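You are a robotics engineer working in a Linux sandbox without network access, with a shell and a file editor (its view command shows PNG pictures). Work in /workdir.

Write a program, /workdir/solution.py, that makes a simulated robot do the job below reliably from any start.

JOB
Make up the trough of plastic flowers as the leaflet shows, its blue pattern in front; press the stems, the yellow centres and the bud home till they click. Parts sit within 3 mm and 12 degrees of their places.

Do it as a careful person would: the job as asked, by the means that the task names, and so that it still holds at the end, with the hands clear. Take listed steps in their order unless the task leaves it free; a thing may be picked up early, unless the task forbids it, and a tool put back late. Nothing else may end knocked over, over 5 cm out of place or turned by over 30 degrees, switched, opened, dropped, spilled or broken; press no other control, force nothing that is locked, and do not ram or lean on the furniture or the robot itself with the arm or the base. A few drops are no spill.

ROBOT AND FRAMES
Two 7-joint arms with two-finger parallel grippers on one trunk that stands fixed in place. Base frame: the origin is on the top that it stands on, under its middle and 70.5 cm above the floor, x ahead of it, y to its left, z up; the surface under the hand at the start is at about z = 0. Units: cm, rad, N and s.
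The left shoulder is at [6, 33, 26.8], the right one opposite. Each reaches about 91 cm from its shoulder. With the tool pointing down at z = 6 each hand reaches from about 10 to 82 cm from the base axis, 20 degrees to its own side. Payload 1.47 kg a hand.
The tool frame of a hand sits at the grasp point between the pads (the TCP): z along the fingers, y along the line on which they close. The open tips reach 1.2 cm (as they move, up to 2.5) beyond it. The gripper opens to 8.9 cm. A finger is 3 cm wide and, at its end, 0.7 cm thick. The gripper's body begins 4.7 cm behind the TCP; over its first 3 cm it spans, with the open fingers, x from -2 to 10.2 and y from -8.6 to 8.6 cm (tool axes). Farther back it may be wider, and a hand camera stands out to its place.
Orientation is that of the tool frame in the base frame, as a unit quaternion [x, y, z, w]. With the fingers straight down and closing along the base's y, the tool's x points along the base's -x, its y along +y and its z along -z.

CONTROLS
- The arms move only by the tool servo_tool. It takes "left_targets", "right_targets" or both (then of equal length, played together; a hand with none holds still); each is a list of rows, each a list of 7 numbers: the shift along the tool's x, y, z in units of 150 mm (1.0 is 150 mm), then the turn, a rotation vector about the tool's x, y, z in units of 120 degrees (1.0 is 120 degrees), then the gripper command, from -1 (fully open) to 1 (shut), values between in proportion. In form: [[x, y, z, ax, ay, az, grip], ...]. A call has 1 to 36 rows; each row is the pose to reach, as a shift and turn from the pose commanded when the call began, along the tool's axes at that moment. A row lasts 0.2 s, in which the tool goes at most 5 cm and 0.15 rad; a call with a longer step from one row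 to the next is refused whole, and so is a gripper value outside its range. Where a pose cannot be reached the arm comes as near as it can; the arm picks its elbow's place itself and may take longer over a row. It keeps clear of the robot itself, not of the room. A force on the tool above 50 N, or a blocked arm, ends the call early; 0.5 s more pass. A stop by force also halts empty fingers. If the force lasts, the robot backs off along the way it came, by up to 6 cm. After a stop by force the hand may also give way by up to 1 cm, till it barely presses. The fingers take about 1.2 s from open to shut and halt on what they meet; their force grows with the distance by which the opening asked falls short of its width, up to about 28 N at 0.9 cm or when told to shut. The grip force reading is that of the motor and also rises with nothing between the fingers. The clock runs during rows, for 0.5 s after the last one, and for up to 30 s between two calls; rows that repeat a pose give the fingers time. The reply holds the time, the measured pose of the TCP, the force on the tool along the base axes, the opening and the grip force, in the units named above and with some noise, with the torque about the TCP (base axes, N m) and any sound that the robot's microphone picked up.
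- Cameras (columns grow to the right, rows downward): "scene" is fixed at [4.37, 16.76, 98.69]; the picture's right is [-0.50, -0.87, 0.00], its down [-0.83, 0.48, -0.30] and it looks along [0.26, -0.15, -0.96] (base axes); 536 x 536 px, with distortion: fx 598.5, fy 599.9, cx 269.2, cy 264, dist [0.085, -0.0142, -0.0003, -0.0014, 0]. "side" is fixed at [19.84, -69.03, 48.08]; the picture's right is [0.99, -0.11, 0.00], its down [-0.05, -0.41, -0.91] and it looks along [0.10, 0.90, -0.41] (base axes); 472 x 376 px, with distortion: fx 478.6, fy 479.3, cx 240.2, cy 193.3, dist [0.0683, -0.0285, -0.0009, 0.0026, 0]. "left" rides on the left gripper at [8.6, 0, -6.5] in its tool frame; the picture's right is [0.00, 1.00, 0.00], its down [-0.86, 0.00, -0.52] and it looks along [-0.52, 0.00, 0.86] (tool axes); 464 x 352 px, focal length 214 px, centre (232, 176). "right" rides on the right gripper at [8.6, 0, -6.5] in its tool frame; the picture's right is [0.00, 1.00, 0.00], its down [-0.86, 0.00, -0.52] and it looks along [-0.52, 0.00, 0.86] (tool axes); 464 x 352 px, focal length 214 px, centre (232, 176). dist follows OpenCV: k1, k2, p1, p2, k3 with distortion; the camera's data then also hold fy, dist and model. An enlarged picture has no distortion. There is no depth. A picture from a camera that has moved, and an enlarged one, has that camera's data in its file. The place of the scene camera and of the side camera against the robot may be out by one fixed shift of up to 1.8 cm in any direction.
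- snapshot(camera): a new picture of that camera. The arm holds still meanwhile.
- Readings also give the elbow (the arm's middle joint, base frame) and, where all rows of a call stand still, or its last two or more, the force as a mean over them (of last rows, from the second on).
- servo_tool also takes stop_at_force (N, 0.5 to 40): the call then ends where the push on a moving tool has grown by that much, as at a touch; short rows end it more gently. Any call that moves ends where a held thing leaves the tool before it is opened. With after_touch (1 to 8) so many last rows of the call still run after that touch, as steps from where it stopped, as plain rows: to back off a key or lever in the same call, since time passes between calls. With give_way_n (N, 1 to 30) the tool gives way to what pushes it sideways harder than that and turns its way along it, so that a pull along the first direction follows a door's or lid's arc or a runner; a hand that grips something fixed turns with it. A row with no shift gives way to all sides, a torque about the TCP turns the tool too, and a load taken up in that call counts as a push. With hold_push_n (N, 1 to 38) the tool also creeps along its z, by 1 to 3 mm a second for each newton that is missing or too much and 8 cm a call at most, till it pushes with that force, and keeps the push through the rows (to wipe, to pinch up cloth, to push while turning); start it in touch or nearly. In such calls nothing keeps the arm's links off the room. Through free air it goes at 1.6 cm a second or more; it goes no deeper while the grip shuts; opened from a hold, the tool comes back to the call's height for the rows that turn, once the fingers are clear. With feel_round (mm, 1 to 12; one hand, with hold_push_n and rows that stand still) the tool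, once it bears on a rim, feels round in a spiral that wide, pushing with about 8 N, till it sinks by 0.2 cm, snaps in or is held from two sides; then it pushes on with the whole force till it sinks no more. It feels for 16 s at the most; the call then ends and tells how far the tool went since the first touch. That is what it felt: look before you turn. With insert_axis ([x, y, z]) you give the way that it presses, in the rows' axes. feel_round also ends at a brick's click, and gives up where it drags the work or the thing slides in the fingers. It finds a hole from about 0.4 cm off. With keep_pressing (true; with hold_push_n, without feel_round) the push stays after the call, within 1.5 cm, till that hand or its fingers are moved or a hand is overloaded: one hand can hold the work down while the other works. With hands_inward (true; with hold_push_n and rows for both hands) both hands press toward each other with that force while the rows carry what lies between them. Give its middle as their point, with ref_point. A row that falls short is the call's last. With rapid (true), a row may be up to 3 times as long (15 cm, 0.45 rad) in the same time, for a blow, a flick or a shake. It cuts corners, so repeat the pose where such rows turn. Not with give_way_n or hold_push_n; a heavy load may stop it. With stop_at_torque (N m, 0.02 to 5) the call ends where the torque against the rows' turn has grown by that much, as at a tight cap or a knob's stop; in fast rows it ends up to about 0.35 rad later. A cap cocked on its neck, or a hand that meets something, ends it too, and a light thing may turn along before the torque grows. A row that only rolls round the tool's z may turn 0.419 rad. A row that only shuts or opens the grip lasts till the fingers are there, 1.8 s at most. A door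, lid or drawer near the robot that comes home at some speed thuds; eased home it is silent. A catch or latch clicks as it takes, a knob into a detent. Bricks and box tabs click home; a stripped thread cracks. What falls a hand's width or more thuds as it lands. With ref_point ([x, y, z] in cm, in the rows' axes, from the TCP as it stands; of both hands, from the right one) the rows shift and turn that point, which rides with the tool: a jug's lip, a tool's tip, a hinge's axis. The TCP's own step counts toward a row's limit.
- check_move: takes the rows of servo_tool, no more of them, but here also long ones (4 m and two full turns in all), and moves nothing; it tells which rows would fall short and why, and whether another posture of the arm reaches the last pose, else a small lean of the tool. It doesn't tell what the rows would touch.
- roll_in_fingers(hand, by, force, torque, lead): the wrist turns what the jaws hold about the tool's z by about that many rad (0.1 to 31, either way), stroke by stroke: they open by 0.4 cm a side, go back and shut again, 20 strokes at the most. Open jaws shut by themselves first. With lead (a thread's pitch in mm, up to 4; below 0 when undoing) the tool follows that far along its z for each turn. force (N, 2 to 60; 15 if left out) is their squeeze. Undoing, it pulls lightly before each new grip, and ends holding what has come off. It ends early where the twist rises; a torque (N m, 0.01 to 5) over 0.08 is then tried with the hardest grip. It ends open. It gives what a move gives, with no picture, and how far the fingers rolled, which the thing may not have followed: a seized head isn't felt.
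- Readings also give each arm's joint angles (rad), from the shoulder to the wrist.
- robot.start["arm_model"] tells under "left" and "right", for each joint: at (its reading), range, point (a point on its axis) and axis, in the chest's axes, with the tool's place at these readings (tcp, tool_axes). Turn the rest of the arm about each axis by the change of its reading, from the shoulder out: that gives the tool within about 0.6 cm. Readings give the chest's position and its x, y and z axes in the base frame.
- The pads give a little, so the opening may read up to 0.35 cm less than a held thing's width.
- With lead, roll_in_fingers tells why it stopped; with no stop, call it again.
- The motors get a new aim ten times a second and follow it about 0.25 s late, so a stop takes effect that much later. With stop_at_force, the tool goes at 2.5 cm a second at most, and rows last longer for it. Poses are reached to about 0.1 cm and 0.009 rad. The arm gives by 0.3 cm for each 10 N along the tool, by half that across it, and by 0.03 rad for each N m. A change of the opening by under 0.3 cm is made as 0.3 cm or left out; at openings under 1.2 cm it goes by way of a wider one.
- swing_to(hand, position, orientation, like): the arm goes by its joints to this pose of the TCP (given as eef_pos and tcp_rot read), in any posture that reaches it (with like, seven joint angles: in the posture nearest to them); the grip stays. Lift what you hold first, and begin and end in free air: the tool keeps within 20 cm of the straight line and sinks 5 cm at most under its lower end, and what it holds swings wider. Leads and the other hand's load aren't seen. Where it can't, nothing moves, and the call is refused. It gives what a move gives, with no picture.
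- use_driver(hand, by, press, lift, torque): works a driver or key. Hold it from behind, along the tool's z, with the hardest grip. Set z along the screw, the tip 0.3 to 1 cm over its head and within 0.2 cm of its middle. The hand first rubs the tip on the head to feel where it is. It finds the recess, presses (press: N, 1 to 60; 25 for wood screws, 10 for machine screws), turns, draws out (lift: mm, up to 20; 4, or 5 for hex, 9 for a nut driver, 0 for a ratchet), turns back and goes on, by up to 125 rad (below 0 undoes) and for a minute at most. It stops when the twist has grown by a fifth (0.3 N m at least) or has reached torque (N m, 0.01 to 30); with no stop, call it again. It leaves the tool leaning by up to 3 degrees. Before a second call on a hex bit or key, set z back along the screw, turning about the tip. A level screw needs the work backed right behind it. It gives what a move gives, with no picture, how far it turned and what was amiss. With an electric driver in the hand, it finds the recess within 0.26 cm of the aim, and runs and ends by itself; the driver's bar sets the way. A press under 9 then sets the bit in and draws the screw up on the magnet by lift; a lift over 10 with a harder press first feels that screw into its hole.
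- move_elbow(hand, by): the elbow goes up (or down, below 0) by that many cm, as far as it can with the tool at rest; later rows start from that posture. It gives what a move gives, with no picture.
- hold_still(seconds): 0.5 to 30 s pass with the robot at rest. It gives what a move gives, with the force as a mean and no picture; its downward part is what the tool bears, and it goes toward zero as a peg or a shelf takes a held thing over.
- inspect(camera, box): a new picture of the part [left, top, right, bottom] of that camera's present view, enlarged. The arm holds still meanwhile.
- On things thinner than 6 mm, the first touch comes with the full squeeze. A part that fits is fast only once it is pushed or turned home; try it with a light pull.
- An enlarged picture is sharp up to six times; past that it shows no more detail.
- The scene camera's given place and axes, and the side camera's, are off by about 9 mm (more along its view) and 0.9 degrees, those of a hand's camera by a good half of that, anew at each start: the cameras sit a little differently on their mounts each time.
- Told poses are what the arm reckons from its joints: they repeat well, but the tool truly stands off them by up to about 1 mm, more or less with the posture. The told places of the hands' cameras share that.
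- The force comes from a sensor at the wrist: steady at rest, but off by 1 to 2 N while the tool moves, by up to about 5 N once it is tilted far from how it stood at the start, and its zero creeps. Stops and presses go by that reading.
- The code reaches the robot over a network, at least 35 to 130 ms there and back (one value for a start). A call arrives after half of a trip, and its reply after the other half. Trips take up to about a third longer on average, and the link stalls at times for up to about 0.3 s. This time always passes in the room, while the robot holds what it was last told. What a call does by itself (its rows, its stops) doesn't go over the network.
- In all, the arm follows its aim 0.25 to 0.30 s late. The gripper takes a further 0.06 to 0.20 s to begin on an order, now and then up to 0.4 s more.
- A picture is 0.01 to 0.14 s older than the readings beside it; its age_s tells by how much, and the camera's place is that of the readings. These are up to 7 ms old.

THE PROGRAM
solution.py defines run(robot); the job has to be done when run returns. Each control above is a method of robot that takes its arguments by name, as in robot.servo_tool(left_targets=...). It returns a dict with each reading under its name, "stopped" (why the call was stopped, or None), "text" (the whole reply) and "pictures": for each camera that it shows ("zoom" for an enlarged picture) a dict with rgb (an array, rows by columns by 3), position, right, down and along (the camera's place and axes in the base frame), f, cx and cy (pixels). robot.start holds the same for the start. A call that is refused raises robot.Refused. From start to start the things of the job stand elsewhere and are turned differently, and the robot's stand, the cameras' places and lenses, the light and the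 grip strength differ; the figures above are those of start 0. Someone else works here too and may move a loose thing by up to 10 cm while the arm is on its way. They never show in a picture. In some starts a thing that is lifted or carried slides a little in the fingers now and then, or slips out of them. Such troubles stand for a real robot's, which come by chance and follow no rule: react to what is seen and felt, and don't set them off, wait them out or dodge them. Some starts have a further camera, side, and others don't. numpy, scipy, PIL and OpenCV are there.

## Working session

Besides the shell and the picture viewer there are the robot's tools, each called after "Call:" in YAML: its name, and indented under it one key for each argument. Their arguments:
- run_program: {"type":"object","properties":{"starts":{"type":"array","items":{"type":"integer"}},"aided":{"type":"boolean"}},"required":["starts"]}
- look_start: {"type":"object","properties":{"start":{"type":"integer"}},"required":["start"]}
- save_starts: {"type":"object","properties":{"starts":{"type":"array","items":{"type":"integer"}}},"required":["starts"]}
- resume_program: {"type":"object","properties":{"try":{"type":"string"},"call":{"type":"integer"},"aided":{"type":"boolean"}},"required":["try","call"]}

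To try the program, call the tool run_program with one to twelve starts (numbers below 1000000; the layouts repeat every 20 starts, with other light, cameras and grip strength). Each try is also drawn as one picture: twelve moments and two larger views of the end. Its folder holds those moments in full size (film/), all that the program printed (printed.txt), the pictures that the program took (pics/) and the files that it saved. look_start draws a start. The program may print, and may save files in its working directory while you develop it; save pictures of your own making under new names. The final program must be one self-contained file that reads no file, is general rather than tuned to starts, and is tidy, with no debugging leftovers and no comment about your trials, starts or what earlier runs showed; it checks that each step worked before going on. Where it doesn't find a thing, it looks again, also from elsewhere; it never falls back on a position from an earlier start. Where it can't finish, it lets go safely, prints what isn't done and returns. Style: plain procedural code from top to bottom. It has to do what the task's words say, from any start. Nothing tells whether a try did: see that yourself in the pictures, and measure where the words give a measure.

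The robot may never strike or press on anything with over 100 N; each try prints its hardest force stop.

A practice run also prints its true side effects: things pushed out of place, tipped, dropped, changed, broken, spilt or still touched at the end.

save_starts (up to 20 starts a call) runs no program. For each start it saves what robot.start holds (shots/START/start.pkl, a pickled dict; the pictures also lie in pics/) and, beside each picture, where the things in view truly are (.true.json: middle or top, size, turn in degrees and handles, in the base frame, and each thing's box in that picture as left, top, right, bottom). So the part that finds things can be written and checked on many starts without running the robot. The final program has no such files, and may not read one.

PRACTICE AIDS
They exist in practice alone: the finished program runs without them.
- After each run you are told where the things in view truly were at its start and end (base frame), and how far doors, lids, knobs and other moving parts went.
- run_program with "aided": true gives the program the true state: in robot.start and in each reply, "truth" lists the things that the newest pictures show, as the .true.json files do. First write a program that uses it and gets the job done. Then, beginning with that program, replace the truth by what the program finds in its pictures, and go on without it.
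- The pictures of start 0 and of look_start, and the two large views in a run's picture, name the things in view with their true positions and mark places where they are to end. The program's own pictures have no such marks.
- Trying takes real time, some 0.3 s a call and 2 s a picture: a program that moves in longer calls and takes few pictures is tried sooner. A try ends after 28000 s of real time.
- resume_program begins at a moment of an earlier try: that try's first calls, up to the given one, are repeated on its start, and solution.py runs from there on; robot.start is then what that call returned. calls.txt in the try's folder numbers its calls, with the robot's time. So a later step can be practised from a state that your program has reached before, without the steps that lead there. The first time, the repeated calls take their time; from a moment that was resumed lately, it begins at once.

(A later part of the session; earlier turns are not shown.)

```bash
cd /workdir && cat src/55_find.py src/58_places.py src/60_plan.py
```

```text
# ---------------------------------------------------------------- finding the parts

TOPS = dict(rack=(2, 9.5, 3), trough=(10.75, 4.1, SOIL))


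def ground(points, inset=0.25):
    """Height of the table, the board, the rack or the soil under each point."""
    tops = on_bench([BOARD]) + [(thing['pose'], TOPS[thing['kind']]) for thing in all_but() if thing['kind'] in TOPS]
    height = np.zeros(points.shape[:-1])
    for pose, (x, y, z) in tops:
        height = np.maximum(height, (abs(carry(inv(pose), points)[..., :2]) < [x - inset, y - inset]).all(-1) * (pose[2, 3] + z))
    return height


def resting(kind, pose):
    cloud = carry(pose, SHAPES[kind]['cloud'])
    return shifted(pose, (ground(cloud) - cloud[:, 2]).max() * UP)


def middle_of(thing):
    return carry(thing['pose'], SHAPES[thing['kind']]['middle'])


def attitudes(kind, upright):
    """Ways in which a part may lie, as rotations."""
    period = SHAPES[kind]['period']
    slopes = [90] if kind in RODS else [0] if upright else [0, 18, 36, 54, 72, 90, 108, 126, 144, 162, 180]
    step = 4 if kind in RODS else 20
    angles = [(turn, slope, spin - turn * (period != ROUND)) for slope in slopes
              for turn in np.linspace(0, 360, max(1, round(360 / step * np.sin(np.radians(slope)))), endpoint=False)
              for spin in np.linspace(0, period, round(period / 15), endpoint=False)]
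    return Rotation.from_euler('ZYZ', angles, degrees=True).as_matrix()


def likely_poses(kind, colour, place, views, others, axes, count):
    """Of these attitudes, resting near the place, the few whose silhouettes best cover the colour."""
    form, cell = SHAPES[kind], 0.2
    reach = 0.7 * form['radius'] + 0.3
    shifts = level_grid((0, 0), (reach, reach), max(cell, reach / 14), 0).reshape(-1, 3)
    clouds = np.einsum('hij,nj->hni', axes, form['cloud'] - form['middle']) + [*place[:2], 0]
    heights = (ground(clouds[:, ::3], 0.6) - clouds[:, ::3, 2]).max(1)
    clouds[..., 2] += heights[:, None]
    middle = np.r_[place[:2], np.median(heights)]
    inner, outer = int((form['radius'] + 0.8) / cell), int(1.45 * reach / cell) + 1
    score = np.zeros((len(axes), len(shifts)), np.float32)
    for view in views:
        lens = eye(view)[:3, 3]
        sight, span = unit(middle - lens), np.linalg.norm(middle - lens)
        across = unit(np.cross(sight, eye(view)[:3, 0]))
        plane = np.array([across, np.cross(sight, across)])
        grid = middle + level_grid((0, 0), [(inner + outer) * cell] * 2, cell, 0)[..., :2] @ plane
        windows = np.lib.stride_tricks.sliding_window_view(votes(view, colour, grid, others), [2 * inner + 1] * 2)
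        windows = windows[tuple(np.round(shifts @ plane.T / cell).astype(int).T + outer)].reshape(len(shifts), -1)
        cells = (clouds - lens) @ plane.T * (span / cell / ((clouds - lens) @ sight))[..., None]
        cells = np.clip(np.round(cells).astype(int) + inner, 1, 2 * inner - 1)
        masks = np.zeros((len(axes), 2 * inner + 1, 2 * inner + 1), np.uint8)
        masks[np.arange(len(axes))[:, None], cells[..., 0], cells[..., 1]] = 1
        masks = cv2.morphologyEx(masks.reshape(-1, 2 * inner + 1), cv2.MORPH_CLOSE, np.ones((2, 2)), anchor=(0, 0))
        score += masks.reshape(len(axes), -1).astype(np.float32) @ windows.T.astype(np.float32)
    chosen = []
    for k in np.argsort(-score.max(1)):
        if all(axes[k, :, 2] @ axes[j, :, 2] < 0.87 for j in chosen):
            chosen.append(k)
        if len(chosen) == count:
            break
    return [frame(np.r_[place[:2], heights[k]] + shifts[score[k].argmax()], axes[k]) @ frame(-form['middle']) for k in chosen]


def settled(kind, colour, pose, views, others):
    """Fit a loose part, and keep it to what it rests on; returns its pose and how well it fits."""
    form = SHAPES[kind]
    pose, share = fit(form, colour, pose, views, others, doubt=(0.5, 0.5, 0.5, 15, 15, 15), reaches=(0.5, 0.4, 0.3, 0.2, 0.12))
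    middle = carry(pose, form['middle'])
    if form['period'] == ROUND:
        pose = frame(middle) @ turned('z', np.degrees(np.arctan2(pose[1, 2], pose[0, 2]))) @ turned('y', tilt(pose)) @ frame(-form['middle'])
    flat = frame(middle) @ turned('z', heading(pose)) @ frame(-form['middle'])
    if tilt(pose) < 9 and abs(resting(kind, flat)[2, 3] - flat[2, 3]) < 0.4:
        level, found = fit(form, colour, resting(kind, flat), views, others, doubt=(0.5, 0.5, 0.02, 0.5, 0.5, 15), reaches=(0.3, 0.2, 0.12))
        if found > share - 0.08:
            return level, found + 0.04
    hover = pose[2, 3] - resting(kind, pose)[2, 3]
    return shifted(pose, -hover * UP * (abs(hover) < 0.25)), share - 0.25 * np.clip(abs(hover) - 0.25, 0, 1)


def without(views, colour, *ignored):
    """The views made blind to known things of this colour, and the points of all that may hide a part."""
    things = all_but(*ignored) + [ARMS[hand]['load'] for hand in HANDS if ARMS[hand]['load'] is not None]
    things = [thing for thing in things if not any(thing is other for other in ignored)]
    return [blind_to(view, [thing for thing in things if thing['colour'] == colour]) for view in views], points_of(things)


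def identify(kinds, colour, place, views, others):
    """Which of these kinds lies near the place, how, and how well that fits."""
    near = level_grid(place[:2], (2, 2), 0.5, place[2])
    seen = [in_sight(view, near, others).mean() * (view['f'] / pixels(view, place)[1]) ** 0.3 for view in views]
    views = [views[k] for k in np.argsort(seen)[::-1][:4] if seen[k] > 0.5 * max(seen)]
    others = others[np.linalg.norm(others[:, :2] - place[:2], axis=1) < 6 + others[:, 2]]
    best = (None, None, 0.)
    for upright in (True, False):
        for kind in kinds:
            if upright and kind in RODS + ('centre',):
                continue
            for guess in likely_poses(kind, colour, place, views[:3], others, attitudes(kind, upright), 5):
                best = max(best, (kind, *settled(kind, colour, guess, views, others)), key=lambda result: result[2])
        if best[2] > 0.85 and tilt(best[1]) < 2:
            break
    return best


def missing():
    wanted = [(kind, colour) for kind, colour, _ in LEAFLET]
    for thing in THINGS:
        if (thing['kind'], thing['colour']) in wanted:
            wanted.remove((thing['kind'], thing['colour']))
    return wanted


def find_parts(views):
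    """Search the views for the parts whose places are not known, and add them to the things."""
    grid = level_grid(NOW['bench'][:2, 3], (26, 38), 0.25, 0)
    grid[..., 2] = ground(grid) + 0.9
    free = np.min([np.linalg.norm(grid[..., :2] - ARMS[hand]['shoulder'][:2], axis=2) for hand in HANDS], axis=0) > 7
    for colour in COLOURS:
        if not any(own == colour for _, own in missing()):
            continue
        blind, others = without(views, colour)
        ballots = np.array([votes(view, colour, grid, others, on_bench(FURNITURE)) for view in blind])
        vivid = [np.linalg.norm(chroma(sample(view['smooth'], pixels(view, grid)[0])), axis=2) for view in blind]
        share = (np.maximum(ballots, 0) * np.clip(1.5 * np.array(vivid), 0, 1)).sum(0) / (abs(ballots).sum(0) + 0.5)
        share = ndimage.gaussian_filter(share * free, 2)
        for _ in range(24):
            kinds = sorted({kind for kind, own in missing() if own == colour})
            if not kinds or share.max() < 0.2:
                break
            place = peak = grid.reshape(-1, 3)[share.argmax()]
            for _ in range(4):
                weights = share ** 2 * (np.linalg.norm(grid[..., :2] - place[:2], axis=2) < 2.5)
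                place = np.tensordot(weights, grid, 2) / weights.sum()
            kind, pose, found = identify(kinds, colour, place, blind, others)
            spent = np.array([place, peak])
            if found > 0.55:
                THINGS.append(dict(kind=kind, colour=colour, pose=pose, share=found))
                spent = np.vstack([spent, points_of(THINGS[-1:])[:-1]])
                blind, others = without(views, colour)
            share[cKDTree(spent[:, :2]).query(grid[..., :2], distance_upper_bound=1.3)[0] < 1.3] = 0


def find_rods(views):
    """Search for missing stems, and the bud, where they stand upright; tell them by their outlines and heights."""
    kinds = [kind for kind, _ in missing() if kind in RODS]
    blind, others = without(views, 'green')
    grid = level_grid(carry(NOW['bench'], [3, 0, 0])[:2], (16, 28), 0.2, 0)
    score = ndimage.gaussian_filter(sum(votes(view, 'green', grid + z * UP, others) for view in blind for z in range(5, 13)), 1)
    heights, fits, scores = np.arange(8, 20, 0.25), [], []
    while kinds and len(fits) < len(kinds) + 4 and score.max() > 8:
        place = grid.reshape(-1, 3)[score.argmax()] + BOARD_TOP * UP
        score[np.linalg.norm(grid - place, axis=2) < 3] = 0
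        green = sum(votes(view, 'green', place + heights[None, :, None] * UP, others)[0] for view in blind)
        fits.append([fit(SHAPES[kind], 'green', frame(place), blind, others, doubt=(0.3, 0.3, 0.03, 0.5, 0.5, 0.01), reaches=(0.4, 0.3, 0.2))
                     for kind in kinds])
        scores.append([share + green[heights < (14.2 if kind == 'bud' else SHAPES[kind]['height'])].sum() / 300
                       for kind, (_, share) in zip(kinds, fits[-1])])
    for slot, k in zip(*linear_sum_assignment(np.reshape(scores, (len(fits), len(kinds))), maximize=True)):
        if fits[slot][k][1] > 0.3:
            THINGS.append(dict(kind=kinds[k], colour='green', pose=fits[slot][k][0]))


def place_rack():
    """The rack lies along the row in which the stems and the bud stand at the start."""
    places = np.array([thing['pose'][:3, 3] for thing in THINGS if thing['kind'] in RODS])
    if len(places) < len(RODS):
        raise Trouble('the stems were not all found in their rack')
    along = np.linalg.svd(places - places.mean(0))[2][0]
    THINGS.append(dict(kind='rack', colour='wood', pose=frame([*places.mean(0)[:2], BOARD_TOP]) @ turned('z', np.degrees(np.arctan2(-along[0], along[1])))))


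# ---------------------------------------------------------------- the parts' places

def the_trough():
    return next(thing for thing in THINGS if thing['kind'] == 'trough')


def seated(hole=None):
    """What has been put in or over this hole, from the stem up; or over any hole."""
    return sorted((thing for thing in THINGS if 'hole' in thing and hole in (None, thing['hole'])), key=lambda thing: thing['pose'][2, 3])


def in_place(kind, hole):
    return next((thing for thing in seated(hole) if thing['kind'] == kind), None)


def loose_parts():
    return [thing for thing in all_but() if 'hole' not in thing and thing['kind'] not in TOPS]


def seat(kind, hole):
    """The pose in which a part is to end, and how far above that it first meets its hole or pin."""
    trough = the_trough()['pose']
    stem = trough @ frame(HOLES[hole] - FOOT_DEPTH * UP)
    if kind in RODS:
        return stem, FOOT_DEPTH
    stem = seated(hole)[0]['pose'] if seated(hole) else stem
    length = SHAPES[RODS[hole]]['height']
    height = COLLAR if kind == 'leaf' else length - PIN + STACK[kind]
    return frame(carry(stem, height * UP)) @ turned('z', heading(trough) + 60 * (kind == 'leaf')), length - height


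def still_to_come(lines=LEAFLET):
    """The parts of these lines that are not in the trough yet, as they will stand there."""
    return [dict(kind=kind, colour=colour, pose=seat(kind, hole)[0]) for kind, colour, hole in lines if not in_place(kind, hole)]


# ---------------------------------------------------------------- choosing a hold

# Per kind: the height at which it is held; half the width and half the height of the patch
# that the pads are to cover there; the sides from which the hand grips it squarely; and how
# far above its seat it may be let go where the fingers have no room.
GRIPS = dict(short=(7.0, 0.5, 1.0, [0], 0), medium=(10.0, 0.5, 1.0, [0], 0), long=(13.0, 0.5, 1.0, [0], 0),
             bud=(16.7, 0.5, 0.5, [0], 1.5), leaf=(1.2, 1.25, 0.25, [0], 3.0), calyx=(1.0, 1.1, 0.25, [18, 54], 0.3),
             large=(1.9, 0.8, 0.5, [0, 30], 0.3), small=(1.55, 0.9, 0.35, [18, 54], 0.9), centre=(1.35, 0.4, 0.35, [0], 0.75))
CLICKING = RODS + ('centre',)
IN_THE_CLEAR = 1.5
LET_GO = 0.45


def centred(kind, grasp):
    """The part's pose in the tool frame once the pads have shut on it, and its width between them."""
    cloud = carry(grasp, SHAPES[kind]['cloud'])
    between = cloud[(abs(cloud[:, 0]) < 1.5) & (abs(cloud[:, 2] - 0.45) < 2), 1]
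    if not len(between):
        raise Trouble(f'the {kind} is not between the fingers')
    return shifted(grasp, [0, -(between.max() + between.min()) / 2, 0]), np.ptp(between)


def hand_attitudes(kind, rough):
    """Spin, lean and roll of the hand against the part, and their cost. Rough ones only serve to shift a part."""
    square = GRIPS[kind][3]
    if not rough:
        return [(spin, lean, 0, abs(lean) / 30) for spin, lean in product(square, range(-90, 91, 15))]
    spins = [(spin + off, abs(off) / 6) for spin in square for off in ([0] if kind in CLICKING else [0, -12, 12])]
    spins += [(-24, 4), (24, 4), (90, 6), (75, 7), (105, 7)] * (kind == 'leaf')
    leans = [*range(-180, 180, 15), -22, -8, 8, 22] if kind not in CLICKING else range(-135, 136, 15)
    end_to_end = [(0, 0, 90, 3), (0, 0, -90, 3)] * (kind == 'centre')
    return end_to_end + [(spin, lean, roll, cost + abs(roll) / 5)
                         for (spin, cost), lean, roll in product(spins, leans, [0] if kind in CLICKING else [0, -15, 15])]


@cache
def holds(kind, rough):
    """Ways to hold a part, best first: its pose in the tool frame, its width there and the opening that goes round it."""
    height, wide, high = GRIPS[kind][:3]
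    part, found = cKDTree(SHAPES[kind]['cloud']), []
    for spin, lean, roll, cost in hand_attitudes(kind, rough):
        pose = inv(downward(spin, lean, roll)) @ frame([0, 0, -height])
        width = centred(kind, shifted(pose, 1.5 * UP))[1]
        c, s = abs(np.cos(np.radians(lean))), abs(np.sin(np.radians(lean)))
        for (size, beyond, play), side in product(((1, 0.5, 1.2), (1, 0.05, 1.2), (0.7, 0.05, 0.9), (0.35, 0.05, 0.7)), (0, 1, -1)):
            across, along = size * (wide * c + high * s), size * (wide * s + high * c) + width / 4 * abs(np.sin(np.radians(2 * roll)))
            if side and (across > 1.2 or not lean and abs(roll) < 90):
                continue
            grasp, reached = centred(kind, shifted(pose, [side * (1.5 - across), 0, tip_reach(width) - along - beyond]))
            balls = hand_balls(round(reached + play, 1))
            if reached + play < WIDEST and (part.query(carry(inv(grasp), balls[:, :3]))[0] - balls[:, 3]).min() > 0.15:
                found.append(dict(kind=kind, grasp=grasp, width=reached, open=reached + play,
                                  cost=cost + 8 * (1 - size) + 0.4 * abs(side) + 0.6 * (beyond < 0.1)))
    return sorted(found, key=lambda hold: hold['cost'])


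def stances(hold, poses, costs, gap, around):
    """The tool poses that go with these poses of the part and leave the hand room, cheapest first, with their costs."""
    tools = np.array(poses) @ inv(hold['grasp'])
    keep = (tools[:, 2, 2] < 0.1) & (abs(tools[:, 2, 1]) < 0.45)
    if not keep.any():
        return []
    shut = hand_balls(round(hold['width'] - 0.3, 1))
    room = hand_room(tools[keep], np.vstack([hand_balls(round(gap, 1)), shut[shut[:, 2] > 1.5]]), around, 0.8)
    costs = (costs + 3 * abs(tools[:, 2, 1]))[keep] + 5 * (0.8 - room) ** 2
    return [(costs[k], tools[keep][k]) for k in np.argsort(costs) if room[k] > 0.1]


@cache
def twin_turns(kind):
    """The turns about its bore that leave a part looking the same."""
    return np.array([turned('z', spin) for spin in range(0, 360, SHAPES[kind]['period'])])


def taking_stances(hold, pose, around):
    return stances(hold, pose @ twin_turns(hold['kind']), 0, hold['open'], around)


def seating_stances(hold, goal, around, drop):
    """Stances at which the part is in its seat, or at most drop above it."""
    found, poses = [], goal @ twin_turns(hold['kind'])
    for rise in np.linspace(0, drop, 7 if drop else 1):
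        found += stances(hold, frame(rise * UP) @ poses, 3 * rise / (drop + 0.3), hold['width'] + LET_GO, around)
    return sorted(found, key=lambda stance: stance[0])


def free_spots(thing):
    """A few level places with room all round, where a part can be put down and taken anew."""
    size = SHAPES[thing['kind']]['radius']
    grid = carry(NOW['bench'], level_grid((1, 0), (13, 24), 1, 0).reshape(-1, 3))
    rim = ground(grid[:, None] + (size + 1) * np.array([[1, 0, 0], [-1, 0, 0], [0, 1, 0], [0, -1, 0]]))
    grid[:, 2] = rim[:, 0]
    around = surroundings('left', all_but(thing) + still_to_come(), parked=True)
    flat = cKDTree(points_of(all_but(thing))[:-1, :2]).query(grid[:, :2])[0] - size
    overhead = room_at(grid[:, None] + 14 * UP, np.zeros(1), around, around['robot'][around['others']:], 13)
    score = np.where((np.ptp(rim, axis=1) < 0.1) & (flat > 0.5), np.minimum(flat, 4) + overhead / 2, -99)
    spots = []
    while len(spots) < 4 and score.max() > -99:
        spots.append(grid[score.argmax()])
        score[np.linalg.norm(grid - spots[-1], axis=1) < 9] = -99
    return spots


def resting_stances(hold, spots, around):
    """Stances at which the part touches down on one of the spots, as nearly upright as the hold allows."""
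    kind, form = hold['kind'], SHAPES[hold['kind']]
    hinge = unit(hold['grasp'][int(abs(hold['grasp'][1, 2]) < 0.7), :3] * [1, 1, 0])
    poses, costs = [], []
    for slope in range(-90, 91, 15):
        lying = abs(slope) == 90
        if kind in RODS and not lying or kind == 'centre' and abs(slope) > 30 and not lying:
            continue
        pose = frame(axes=Rotation.from_rotvec(np.radians(slope) * hinge).as_matrix()) @ frame(-form['middle'])
        if -0.45 < (pose @ inv(hold['grasp']))[2, 2]:
            continue
        pose = shifted(pose, -carry(pose, form['points'])[:, 2].min() * UP)
        poses += [frame(spot) @ turn @ pose for spot in spots for turn in twin_turns('centre')[::2]]
        costs += [abs(slope) / (8 if kind == 'centre' else 4)] * (len(poses) - len(costs))
    for rise in (0, 0.3, 0.6) if poses else ():
        found = stances(hold, frame(rise * UP) @ poses, np.array(costs) + 6 * rise, hold['open'], around)
        if found:
            return found
    return []


def way_out(pose, balls, load, around, aslant):
    """Poses by which the hand gets from this one into the clear, with its load or leaving it behind; none if it cannot."""
    left_behind = cKDTree(carry(pose, load[:, :3]))

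    def rooms(shifts):
        poses = pose + np.array([frame(by) - np.eye(4) for by in shifts])
        past = (left_behind.query(carry(pose, balls[:, :3]) + shifts[:, None], distance_upper_bound=6)[0] - balls[:, 3]).min(1)
        own, carried = hand_room(poses, balls, around, 1.6), hand_room(poses, load, around, 1.6)
        return np.where(past > -0.05, own, -1), carried, np.min([own, carried, past], axis=0) >= IN_THE_CLEAR

    for top in (9, 26):
        own, carried, free = rooms(np.arange(top)[:, None] * UP)
        if free.any():
            break
    k = free.argmax()
    best = (own[1:k + 1].min(), [shifted(pose, k * UP)]) if k else (0.1, [])
    if best[1] and best[0] > np.clip(own[0] - 0.1, 0.1, 0.4):
        return best[1]
    best = max(best, (0.1, []), key=lambda way: way[0])
    knees = [k for k in (1, 3, 6) if aslant and own[:k + 1].min() > 0.1 and carried[k] > 0.3]
    for knee, x, y in product(knees, (0, -0.3, 0.3, -0.7, 0.7), (0, -0.3, 0.3, -0.7, 0.7)):
        path = knee * UP + np.arange(1, 15)[:, None] * unit(np.array([x, y, 1]))
        if best[0] < min(0.5, own[1:knee + 1].min() - 0.05) and np.min(rooms(path[1::4])[:2]) > best[0]:
            aside, loaded, free = rooms(path)
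            k = free.argmax()
            worst = min(own[1:knee + 1].min(), aside[:k + 1].min(), loaded[:k + 1].min())
            if free.any() and worst > best[0]:
                best = worst, [shifted(pose, knee * UP), shifted(pose, path[k])]
    return best[1]


def roughly(hand, pose):
    return hand, *np.round(pose[:3, :3] * 8).astype(int).ravel(), *np.round(pose[:3, 3] / 3).astype(int)


def best_stance(hand, hold, options, around, known, limit=np.inf, aslant=False):
    """Of these stances the one that suits the arm best: its cost, and the poses from it out into the clear."""
    best = (limit, [])
    for cost, pose in options:
        if cost + 1 >= best[0]:
            break
        key = roughly(hand, pose)
        if key in NOW['barred']:
            continue
        if key not in known:
            known[key] = min([99, *best_postures(hand, [shifted(pose, 5 * UP), pose], around)[1]]) + NOW['chance'].uniform(0, NOW['whim'])
        if cost + known[key] < min(best[0] - 0.5, 99):
            way = way_out(pose, hand_balls(round(hold['width'] + LET_GO, 1)), load_balls(hold, hold['grasp']), around, aslant)
            if way and len(best_postures(hand, [*way[::-1], pose], around)[0]):
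                best = cost + known[key], [pose, *way]
            else:
                known[key] += 4 if known[key] < 12 else 99
    return best


def plan_move(thing, goal, rough, others, near=None):
    """The best hand, hold and way in by which the thing can be brought to the goal; with no goal, to a free spot."""
    arounds = {hand: surroundings(hand, others, parked=True) for hand in HANDS}
    around = dict(arounds['left'], robot=arounds['left']['robot'][arounds['left']['others']:])
    spots = free_spots(thing) if goal is None else None
    best, known = None, {}
    limit = np.inf
    for hold in holds(thing['kind'], rough):
        if hold['cost'] + 4 >= limit:
            break
        takes = taking_stances(hold, thing['pose'], around)
        if near:
            takes = sorted(((cost + min(apart(pose, tool(near))[1] / 10, 4), pose) for cost, pose in takes), key=lambda stance: stance[0])
        puts = None
        for hand in HANDS:
            base = hold['cost'] + (4 if near else 1) * is_parked(hand)
            first, way = best_stance(hand, hold, takes, arounds[hand], known, limit - base - 1.5, aslant=True)
            if not way:
                continue
            if puts is None:
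                puts = resting_stances(hold, spots, around) if goal is None else seating_stances(hold, goal, around, GRIPS[hold['kind']][4])
            second, put = best_stance(hand, hold, puts, arounds[hand], known, limit - base - first)
            if put:
                limit = base + first + second
                best = dict(thing=thing, cost=limit + 15 * (goal is None), hand=hand, hold=hold, way=way, put=put, direct=goal is not None)
    return best


def choose_plan(thing, goal, near=None, others=None):
    """Straight to the goal where there is one and that can be done; else, and for a centre on its side, to a free spot."""
    routes = [(goal, False)] * (goal is not None) + [(None, False), (None, True)]
    for target, rough in routes[-2:] + routes[:-2] if thing['kind'] == 'centre' and tilt(thing['pose']) > 30 else routes:
        plan = plan_move(thing, target, rough, others or all_but(thing), near)
        if plan:
            return plan
    return None
```

```bash
cd /workdir && cat src/70_handle.py src/80_job.py
```

```text
# ---------------------------------------------------------------- close looks

def move_things(things, old, new):
    step = new @ inv(old)
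    for thing in things:
        thing['pose'] = step @ thing['pose']


def vantages(hand, points, colour, ignored):
    """Two shifts of the hand from which its camera sees the points well and from different sides."""
    start, load = tool(hand), ARMS[hand]['load']
    around, middle = surroundings(hand, all_but()), points.mean(0)
    across = unit(start[:3, 1] * [1, 1, 0])
    shifts = np.array([a * across + b * np.cross(across, UP) + c * UP for a, b, c in product(range(-9, 10, 3), range(-12, 13, 4), (0, 3, 7))])
    shifts = shifts[hand_room([shifted(start, by) for by in shifts], carried_balls(hand), around, 1.5) > 1.2]
    things = [thing for thing in all_but(*ignored) if np.linalg.norm(middle_of(thing) - middle) < 28]
    others, twins = points_of(things), points_of([thing for thing in things if thing['colour'] == colour])
    held = np.zeros((0, 3)) if load is None else carry(start @ load['grasp'], SHAPES[load['kind']]['cloud'])
    scores, sights = [], []
    for by in shifts:
        view = view_from(hand, shifted(start, by))
        lens = eye(view)[:3, 3]
        seen = in_sight(view, points, np.vstack([others, held + by, lens + 0.4 * (twins - lens)])) & within(view, pixels(view, points)[0], 25)
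        scores.append(seen.mean() - 0.012 * abs(np.linalg.norm(middle - lens) - 13) - 0.006 * np.linalg.norm(by))
        sights.append(unit(middle - lens))
    pairs = sorted(combinations(np.argsort(scores)[-60:], 2),
                   key=lambda pair: -sum(scores[k] for k in pair) - 1.2 * min(np.linalg.norm(sights[pair[0]] - sights[pair[1]]), 0.55))
    free = cache(lambda k: can_glide(hand, [shifted(start, shifts[k])], around))
    return next(([shifts[k] for k in pair] for pair in pairs if all(map(free, pair))), [np.zeros(3)])


def look_round(hand, points, colour, ignored=(), margin=1.2, watched=None):
    """Enlarged views of the points from two sides; the hand comes back to where it was."""
    start, views = tool(hand), []
    watched = points if watched is None else watched
    for by in vantages(hand, watched[::len(watched) // 60 + 1], colour, ignored):
        if views and not can_glide(hand, [shifted(start, by)], surroundings(hand, all_but())):
            glide(hand, start, pace=2)
        glide(hand, shifted(start, by), pace=2)
        check_grip(hand)
        views.append(look(hand, points, margin))
    glide(hand, start, pace=2)
    return views


def examine(hand, thing):
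    """Measure a part closely where it was last seen, and make sure that it is still there."""
    kind, colour, form = thing['kind'], thing['colour'], SHAPES[thing['kind']]
    points = points_of([thing])[:-1]
    points = points[points[:, 2] > ground(points) - 0.1]
    views, others = without(look_round(hand, points, colour, [thing]), colour, thing)
    if 'hole' in thing or kind in RODS and tilt(thing['pose']) < 20:
        pose, share = fit(form, colour, thing['pose'], views, others, doubt=(0.3, 0.3, 0.2, 2, 2, 15), reaches=(0.5, 0.3, 0.2, 0.12, 0.08))
    else:
        pose, share = settled(kind, colour, thing['pose'], views, others)
        if share < 0.85 or kind == 'centre':
            pose, share = max((pose, share), identify([kind], colour, middle_of(thing), views, others)[1:], key=lambda result: result[1])
    note('examine', thing, pose, share, views)
    if share < 0.6:
        forget(thing)
        raise Trouble(f'the {colour} {kind} is not where it was')
    thing['pose'] = pose


def measure_holes(hand, hole):
    """Bring the trough's pose up to date from the rings round its empty holes, above all this one."""
    trough = the_trough()
    guess, empty = trough['pose'], [k for k in range(len(HOLES)) if not seated(k)]
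    ring = level_grid(carry(guess, HOLES[hole])[:2], (1.1, 1.1), 0.55, guess[2, 3] + SOIL + 0.4).reshape(-1, 3)
    views = look_round(hand, carry(guess, HOLES[empty]), None, margin=2.8, watched=ring)
    seen = [(view, k, spot) for view in views for k, spot in ring_spots(view, guess) if k in empty]
    if hole not in [k for _, k, _ in seen]:
        raise Trouble('the hole in the trough was not found')

    def misses(x):
        pose = nudged(guess, np.r_[x[:3], 0, 0, x[3]])
        gaps = [(pixels(view, carry(pose, HOLES[k]))[0] - spot) / view['f'] * (1500 if k == hole else 400) for view, k, spot in seen]
        return np.r_[np.ravel(gaps), x / [2, 2, 0.1, 0.02]]

    solved = least_squares(misses, np.zeros(4), loss='soft_l1')
    note('holes', trough, nudged(guess, np.r_[solved.x[:3], 0, 0, solved.x[3]]), abs(solved.fun).max(), views)
    move_things([trough, *seated()], guess, nudged(guess, np.r_[solved.x[:3], 0, 0, solved.x[3]]))


def measure_pin(hand, hole):
    """Bring the pose of this hole's stem, and of what is on it, up to date from the pin at its top."""
    stem = seated(hole)[0]
    form = SHAPES[stem['kind']]
    top = frame(form['height'] * UP)
    pin = carry(stem['pose'] @ top, np.linspace(0, -2, 12)[:, None] * UP)
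    views, others = without(look_round(hand, pin, 'green', [stem], margin=2.2), 'green', stem)
    pose, share = fit(form, 'green', stem['pose'], views, others, doubt=(0.3, 0.3, 0.15, 0.2, 0.2, 0.01), pivot=top,
                      reaches=(0.5, 0.3, 0.2, 0.12, 0.08))
    note('pin', stem, pose, share, views)
    if share < 0.4:
        raise Trouble('the top of the stem was not found')
    move_things(seated(hole), stem['pose'] @ top, frame((pose @ top)[:3, 3], stem['pose'][:3, :3]))


def measure_grasp(hand):
    """See how the part sits in the fingers now. The grip squashes a leaf a little; any part may have slid down or swivelled."""
    check_grip(hand)
    load = ARMS[hand]['load']
    kind, colour, taken = load['kind'], load['colour'], load['taken']
    rod, down = kind in RODS, -tool(hand)[2, :3] * [1, 0, 1]
    squash = np.clip(opening(hand) / load['width'], 0.7, 1) if kind == 'leaf' else 1
    form = dict(SHAPES[kind], points=carry(inv(taken) @ frame(axes=np.diag([1, squash, 1])) @ taken, SHAPES[kind]['points']))
    pivot = inv(taken) @ frame(carry(taken, GRIPS[kind][0] * UP)) @ turned('y', np.degrees(np.arctan2(down[0], down[2])))

    def seen(guesses, doubt):
        view = look(hand, np.vstack([carry(tool(hand) @ guess, form['points']) for guess in guesses]))
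        views = [in_tool(blind_to(view, [thing for thing in all_but() if thing['colour'] == colour]))]
        results = [(*fit(form, colour, guess, views, doubt=doubt, pivot=pivot), views) for guess in guesses]
        return max(results, key=lambda result: result[1])

    grasp, share, views = seen([taken], (0.03, 0.03 if kind in CLICKING else 0.1, 0.1, 0.5, 3, 3 if rod else 8))
    note('grasp', dict(load, pose=load['grasp']), grasp, share, views, form)
    if share < (0.93 if rod else 0.7):
        slides = product(np.arange(0, 6, 0.7), [0]) if rod else product((0, 0.5, 1.0, 1.6), (0, -20, 20, -45, 45))
        pose, found, views = seen([taken @ pivot @ frame(drop * UP) @ turned('y', swivel) @ inv(pivot) for drop, swivel in slides],
                                        (0.1, 0.03 if rod else 0.1, 0.3, 0.5, 4 if rod else 15, 8))
        if found > max(share + (0.06 if rod else 0.15), 0.55):
            note('grasp', dict(load, pose=load['grasp']), pose, found, views, form)
            grasp, share, load['taken'] = pose, found, pose
    if share < 0.25:
        raise Trouble(f'the {colour} {kind} is not in the fingers as it should be')
    load['grasp'] = grasp if share > 0.5 else taken


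# ---------------------------------------------------------------- picking up and putting in place

def rise_clear(hand):
    """Go straight up till the hand and what it holds are in the clear."""
    rises = np.arange(0, 21.)
    room = hand_room([shifted(tool(hand), rise * UP) for rise in rises], carried_balls(hand), surroundings(hand, all_but()), IN_THE_CLEAR)
    rise = rises[room.argmax()]
    if rise:
        slide(hand, min(rise, 2) * UP, pace=0.5, stop_at_force=15)
    if rise > 2:
        slide(hand, (rise - 2) * UP, pace=1.0)


def hover(hand, poses, gap=None):
    """Go to the first of the poses that lead to a stance. A stance that the robot then declines is barred from later plans."""
    reached = go_to(hand, poses, gap)
    if not reached:
        NOW['barred'].add(roughly(hand, poses[-1]))
    return reached


def pick_up(plan, goal):
    """Take a part as planned, or as a close look at it shows to be better; returns the plan that was followed."""
    thing, near = plan['thing'], None
    for _ in range(6):
        hand, hold, (pose, *way) = plan['hand'], plan['hold'], plan['way']
        if (hand == near and apart(tool(hand), way[-1])[1] < 35 and can_glide(hand, way[-1:], surroundings(hand, all_but()), 0.6)
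                and in_reach(hand, [*way[::-1], pose])):
            break
        near = hand if hover(hand, [*way[::-1], pose], hold['open']) else None
        if near:
            examine(hand, thing)
        plan = choose_plan(thing, goal, near)
        if not plan:
            raise Trouble(f"there is no hold for the {thing['colour']} {thing['kind']}")
    else:
        raise Trouble(f"no hold for the {thing['kind']} could be settled on")
    ARMS[hand]['gap'] = hold['open']
    glide(hand, way[-1], pace=2, rest=2)
    for stop, pace in [(stop, 0.5) for stop in way[:-1]] + [(shifted(pose, UP), 0.5), (pose, 0.2)]:
        if glide(hand, stop, pace=pace, stop_at_force=5)['stopped'] and apart(tool(hand), pose)[0] > 0.25:
            forget(thing)
            raise Trouble(f"the fingers met something on their way to the {thing['kind']}")
    if apart(tool(hand), pose)[0] > 0.4:
        NOW['barred'].add(roughly(hand, pose))
        raise Trouble(f"the {hand} hand fell short of the {thing['kind']}")
    set_gap(hand, 0 if thing['kind'] in CLICKING else hold['width'] - 0.55)
    if not gripping(hand) and ARMS[hand]['gap']:
        set_gap(hand, ARMS[hand]['gap'] - 0.35)
    grasp = centred(thing['kind'], inv(tool(hand)) @ thing['pose'])[0]
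    note('grip', hand, plan, thing)
    thing.update(grasp=grasp, taken=grasp, handy=False, width=hold['width'], open=hold['open'])
    ARMS[hand]['load'] = thing
    for stop in way:
        glide(hand, stop, pace=0.5, stop_at_force=15)
    measure_grasp(hand)
    rise_clear(hand)
    return plan


def carry_over(hand, options):
    """Bring what the hand holds to hang over the best of these stances, and return that stance."""
    load, around = ARMS[hand]['load'], surroundings(hand, all_but())
    for _ in range(4):
        way = best_stance(hand, load, options, around, {})[1]
        if not way:
            break
        poses = [shifted(way[0], rise * UP) for rise in np.arange(0, way[1][2, 3] - way[0][2, 3] + 4.1)]
        if hover(hand, [poses[hand_room(poses, carried_balls(hand), around, IN_THE_CLEAR).argmax()], *way[::-1]]):
            return way[0]
    raise Trouble(f"the {load['kind']} cannot be brought to its place in this hold")


def let_go(hand):
    """Open as far as there is room for, up to the opening that went round the part."""
    load, around = ARMS[hand]['load'], surroundings(hand, all_but())
    gaps = np.linspace(load['open'], load['width'] + LET_GO, 4)
    load['pose'] = tool(hand) @ load['grasp']
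    set_gap(hand, next((gap for gap in gaps if hand_room([tool(hand)], hand_balls(gap), around)[0] > 0.2), gaps[-1]))
    ARMS[hand]['load'] = None


def put_down(hand):
    """Put what the hand holds on a free spot, upright if the hold allows."""
    load = ARMS[hand]['load']
    kind = load['kind']
    pose = carry_over(hand, resting_stances(load, free_spots(load), surroundings(hand, all_but())))
    glide(hand, shifted(pose, UP), pace=0.5, stop_at_force=4)
    glide(hand, shifted(pose, -0.1 * UP), pace=0.1, stop_at_force=2.5)
    let_go(hand)
    if tilt(load['pose']) < (45 if kind in CLICKING else 100):
        load['pose'] = resting(kind, frame(load['pose'][:3, 3]) @ turned('z', heading(load['pose'])))
    note('down', hand, load)
    rise_clear(hand)


def thread(hand, final, entry, well_on):
    """Lower the held part over its pin or into its hole, which it meets at the height entry above the final pose.

    Where it catches, it is lifted a little and tried again slightly aside; below well_on it finds its own way.
    """
    along = unit(np.cross(final[:3, 1], UP))
    height = entry + 0.5
    for a, b in ((0, 0), (1, 0), (-1, 0), (0, 1), (0, -1), (2, 0), (-2, 0)):
        aim = shifted(final, (0.14 if height > entry else 0.07) * (a * along + b * np.cross(along, UP)))
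        glide(hand, shifted(aim, height * UP), pace=0.5, stop_at_force=5, rest=2)
        for depth, pace in ((max(height - 1.3, -0.1), 0.1), (-0.1, 0.25)):
            if tool(hand)[2, 3] - final[2, 3] > depth + 0.1 and glide(hand, shifted(aim, depth * UP), pace=pace, stop_at_force=3)['stopped']:
                break
        left = tool(hand)[2, 3] - final[2, 3]
        note('thread', hand, (a, b), left, entry, aim)
        if left < 0.35 or max(left, height - 0.5) < well_on:
            return
        height = left + 0.5
        slide(hand, 0.5 * UP)
    raise Trouble('the part does not go on')


def push_home(hand, limit, clicks):
    """Push straight down in short steps, against the arm's sideways give, till there is a click."""
    start, before, steps = tool(hand), force(hand)[2], 0
    while NOW['clicks'] == clicks and force(hand)[2] - before < limit and start[2, 3] - tool(hand)[2, 3] < 1.0 and steps < 16:
        slide(hand, (start - tool(hand))[:3, 3] * [0.8, 0.8, 0] - 0.28 * UP)
        steps += 1
    note('push', hand, start, before, steps, NOW['clicks'] > clicks)
    end = tool(hand)[2, 3]
    for _ in range(3):
        if force(hand)[2] - before > 4:
            slide(hand, (start - tool(hand))[:3, 3] * [1, 1, 0] + 0.055 * (force(hand)[2] - before) * UP)
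    return NOW['clicks'] > clicks


def press(thing):
    """Press a stem, a centre or the bud home with the shut finger tips."""
    head = frame(-SHAPES['centre']['height'] * UP)
    top = frame(carry(thing['pose'], SHAPES[thing['kind']]['height'] * UP)) @ head
    hold = dict(kind='centre', grasp=frame(tip_reach(0) * UP) @ inv(downward(0)) @ head, width=0.3, open=0.3)
    plans = []
    for hand in HANDS:
        around = surroundings(hand, all_but(thing), parked=True)
        cost, way = best_stance(hand, hold, taking_stances(hold, top, around), around, {})
        plans.append((cost + 4 * is_parked(hand), hand, way))
    _, hand, way = min(plans, key=lambda plan: plan[0])
    if not way:
        raise Trouble(f"no hand can get on top of the {thing['kind']}")
    pose = way[0]
    if not hover(hand, [shifted(pose, 3 * UP), pose], 0):
        raise Trouble(f"the {hand} hand cannot get on top of the {thing['kind']}")
    clicks = NOW['clicks']
    glide(hand, shifted(pose, 0.7 * UP), pace=0.5, stop_at_force=3)
    glide(hand, shifted(pose, -1.0 * UP), pace=0.15, stop_at_force=3)
    thing['clicked'] = push_home(hand, 38, clicks)
    slide(hand, 4 * UP, pace=1.0)


# ---------------------------------------------------------------- the job

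def holding_hand():
    return next((hand for hand in HANDS if ARMS[hand]['load'] is not None), None)


def put_on(hand, hole):
    """Put what the hand holds in its seat and let go."""
    load = ARMS[hand]['load']
    kind, drop = load['kind'], GRIPS[load['kind']][4] + 0.3
    carry_over(hand, seating_stances(load, seat(kind, hole)[0], surroundings(hand, all_but()), drop))
    (measure_holes if kind in RODS else measure_pin)(hand, hole)
    measure_grasp(hand)
    goal, entry = seat(kind, hole)
    options = [(cost + apart(pose, tool(hand))[1] / 3, pose) for cost, pose in seating_stances(load, goal, surroundings(hand, all_but()), drop)
               if apart(pose, tool(hand))[1] < 25]
    if not options:
        raise Trouble(f'the {kind} has turned in the fingers')
    final = min(options, key=lambda option: option[0])[1]
    raised = (final @ load['grasp'])[2, 3] - goal[2, 3]
    glide(hand, shifted(final, max(tool(hand)[2, 3] - final[2, 3], entry - raised + 1.2) * UP), pace=1.0)
    clicks = NOW['clicks']
    thread(hand, final, entry - raised, entry - raised - (PIN + 0.9 if kind == 'leaf' else 1.0))
    if kind in CLICKING and raised < 0.1:
        push_home(hand, 21, clicks)
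    let_go(hand)
    load.update(hole=hole, pose=goal, clicked=NOW['clicks'] > clicks)
    rise_clear(hand)


def fetch(kind, colour, hole):
    """Get such a part into a hold that suits its seat; returns the hand. A part that lies high is in the way, and goes first."""
    goal = seat(kind, hole)[0]
    parts = [thing for thing in loose_parts() if (thing['kind'], thing['colour']) == (kind, colour)]
    for _ in range(5):
        plans = [plan for plan in (choose_plan(thing, goal) for thing in parts) if plan]
        if not plans:
            raise Trouble(f'no {colour} {kind} is in sight and within reach')
        plan = pick_up(min(plans, key=lambda plan: plan['cost'] - 4 * middle_of(plan['thing'])[2]), goal)
        if plan['direct']:
            return plan['hand']
        put_down(plan['hand'])
        parts = [plan['thing']]
    raise Trouble(f'the {colour} {kind} could not be got into a hold that suits its place')


def bring_out(thing):
    """Move a part to a free spot while that can be done, if the flowers would put it out of reach."""
    turn = max(k for k, line in enumerate(LEAFLET) if line[0] == thing['kind'])
    gone = [kind for kind, _, _ in LEAFLET[:turn] if kind != thing['kind']]
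    for _ in range(2):
        then = [other for other in all_but(thing) if 'hole' in other or other['kind'] not in gone] + still_to_come(LEAFLET[:turn])
        thing['handy'] = thing.get('handy') or bool(choose_plan(thing, None, others=then))
        plan = None if thing['handy'] else choose_plan(thing, None)
        if not plan:
            return
        hand = pick_up(plan, None)['hand']
        put_down(hand)
        examine(hand, thing)


def fit_part(kind, colour, hole):
    """Do one line of the leaflet, or what is left of it, and see that the part sits as it should."""
    if not in_place(kind, hole):
        put_on(holding_hand() or fetch(kind, colour, hole), hole)
    thing = in_place(kind, hole)
    if kind in CLICKING and not thing['clicked']:
        press(thing)
    hand = min(HANDS, key=is_parked)
    if kind not in ('small', 'bud'):
        examine(hand, thing)
    else:
        note('examine', thing, thing['pose'], 0, look_round(hand, points_of([thing])[:-1], None, [thing]))
    note('seat', thing, seat(kind, hole)[0])
    if kind in CLICKING and not thing['clicked']:
        raise Trouble(f'the {kind} has not clicked home')


def take_stock():
    """Look over the whole bench anew: drop what is no longer where it was, and search for what is missing."""
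    views = []
    for hand in HANDS[::-1]:
        places = go_to_lookouts(hand)
        if ARMS[hand]['load'] is None:
            set_gap(hand, WIDEST)
        for x, y in places:
            glide(hand, lookout(hand, x, y))
            views.append(look(hand, half_of_bench(hand, x), 0))
    note('trough', *(lambda pose, score: (pose[:3, 3], heading(pose), score))(*find_trough(views, points_of(seated()))), the_trough()['pose'][:3, 3])
    for thing in loose_parts():
        blind, others = without(views, thing['colour'], thing)
        share = fit(SHAPES[thing['kind']], thing['colour'], thing['pose'], blind, others, doubt=(0.1, 0.1, 0.1, 3, 3, 3), reaches=(0.3, 0.2))[1]
        if share < 0.35:
            note('gone', thing['kind'], thing['colour'], share)
            forget(thing)
    known = len(THINGS)
    find_rods(views)
    find_parts(views)
    note('found', [(thing['kind'], thing['colour'], middle_of(thing), round(tilt(thing['pose']))) for thing in THINGS[known:]], missing())


def recover(line, failures):
    """Get clear after a setback. A part that is wanted stays in the hand for a second try."""
    for hand in HANDS:
        if ARMS[hand]['load'] is not None and not gripping(hand):
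            forget(ARMS[hand]['load'])
            ARMS[hand]['load'] = None
        rise_clear(hand)
        load = ARMS[hand]['load']
        if load is not None and load['kind'] not in RODS and (failures % 2 == 0 or (load['kind'], load['colour']) != line[:2]):
            put_down(hand)
    if missing() or failures > 1:
        take_stock()


def do_line(line):
    """Try a line of the leaflet till it is done, or has failed too often; returns which."""
    for failures in range(7):
        NOW['whim'] = 2. * max(failures - 1, 0)
        try:
            if failures:
                recover(line, failures)
            if failures < 3 and not holding_hand():
                for thing in loose_parts():
                    if thing['kind'] not in RODS + line[:1]:
                        bring_out(thing)
            fit_part(*line)
            return True
        except Trouble as trouble:
            note('TROUBLE', trouble)
            print(f'{line[1]} {line[0]}: {trouble}')
    return False
```

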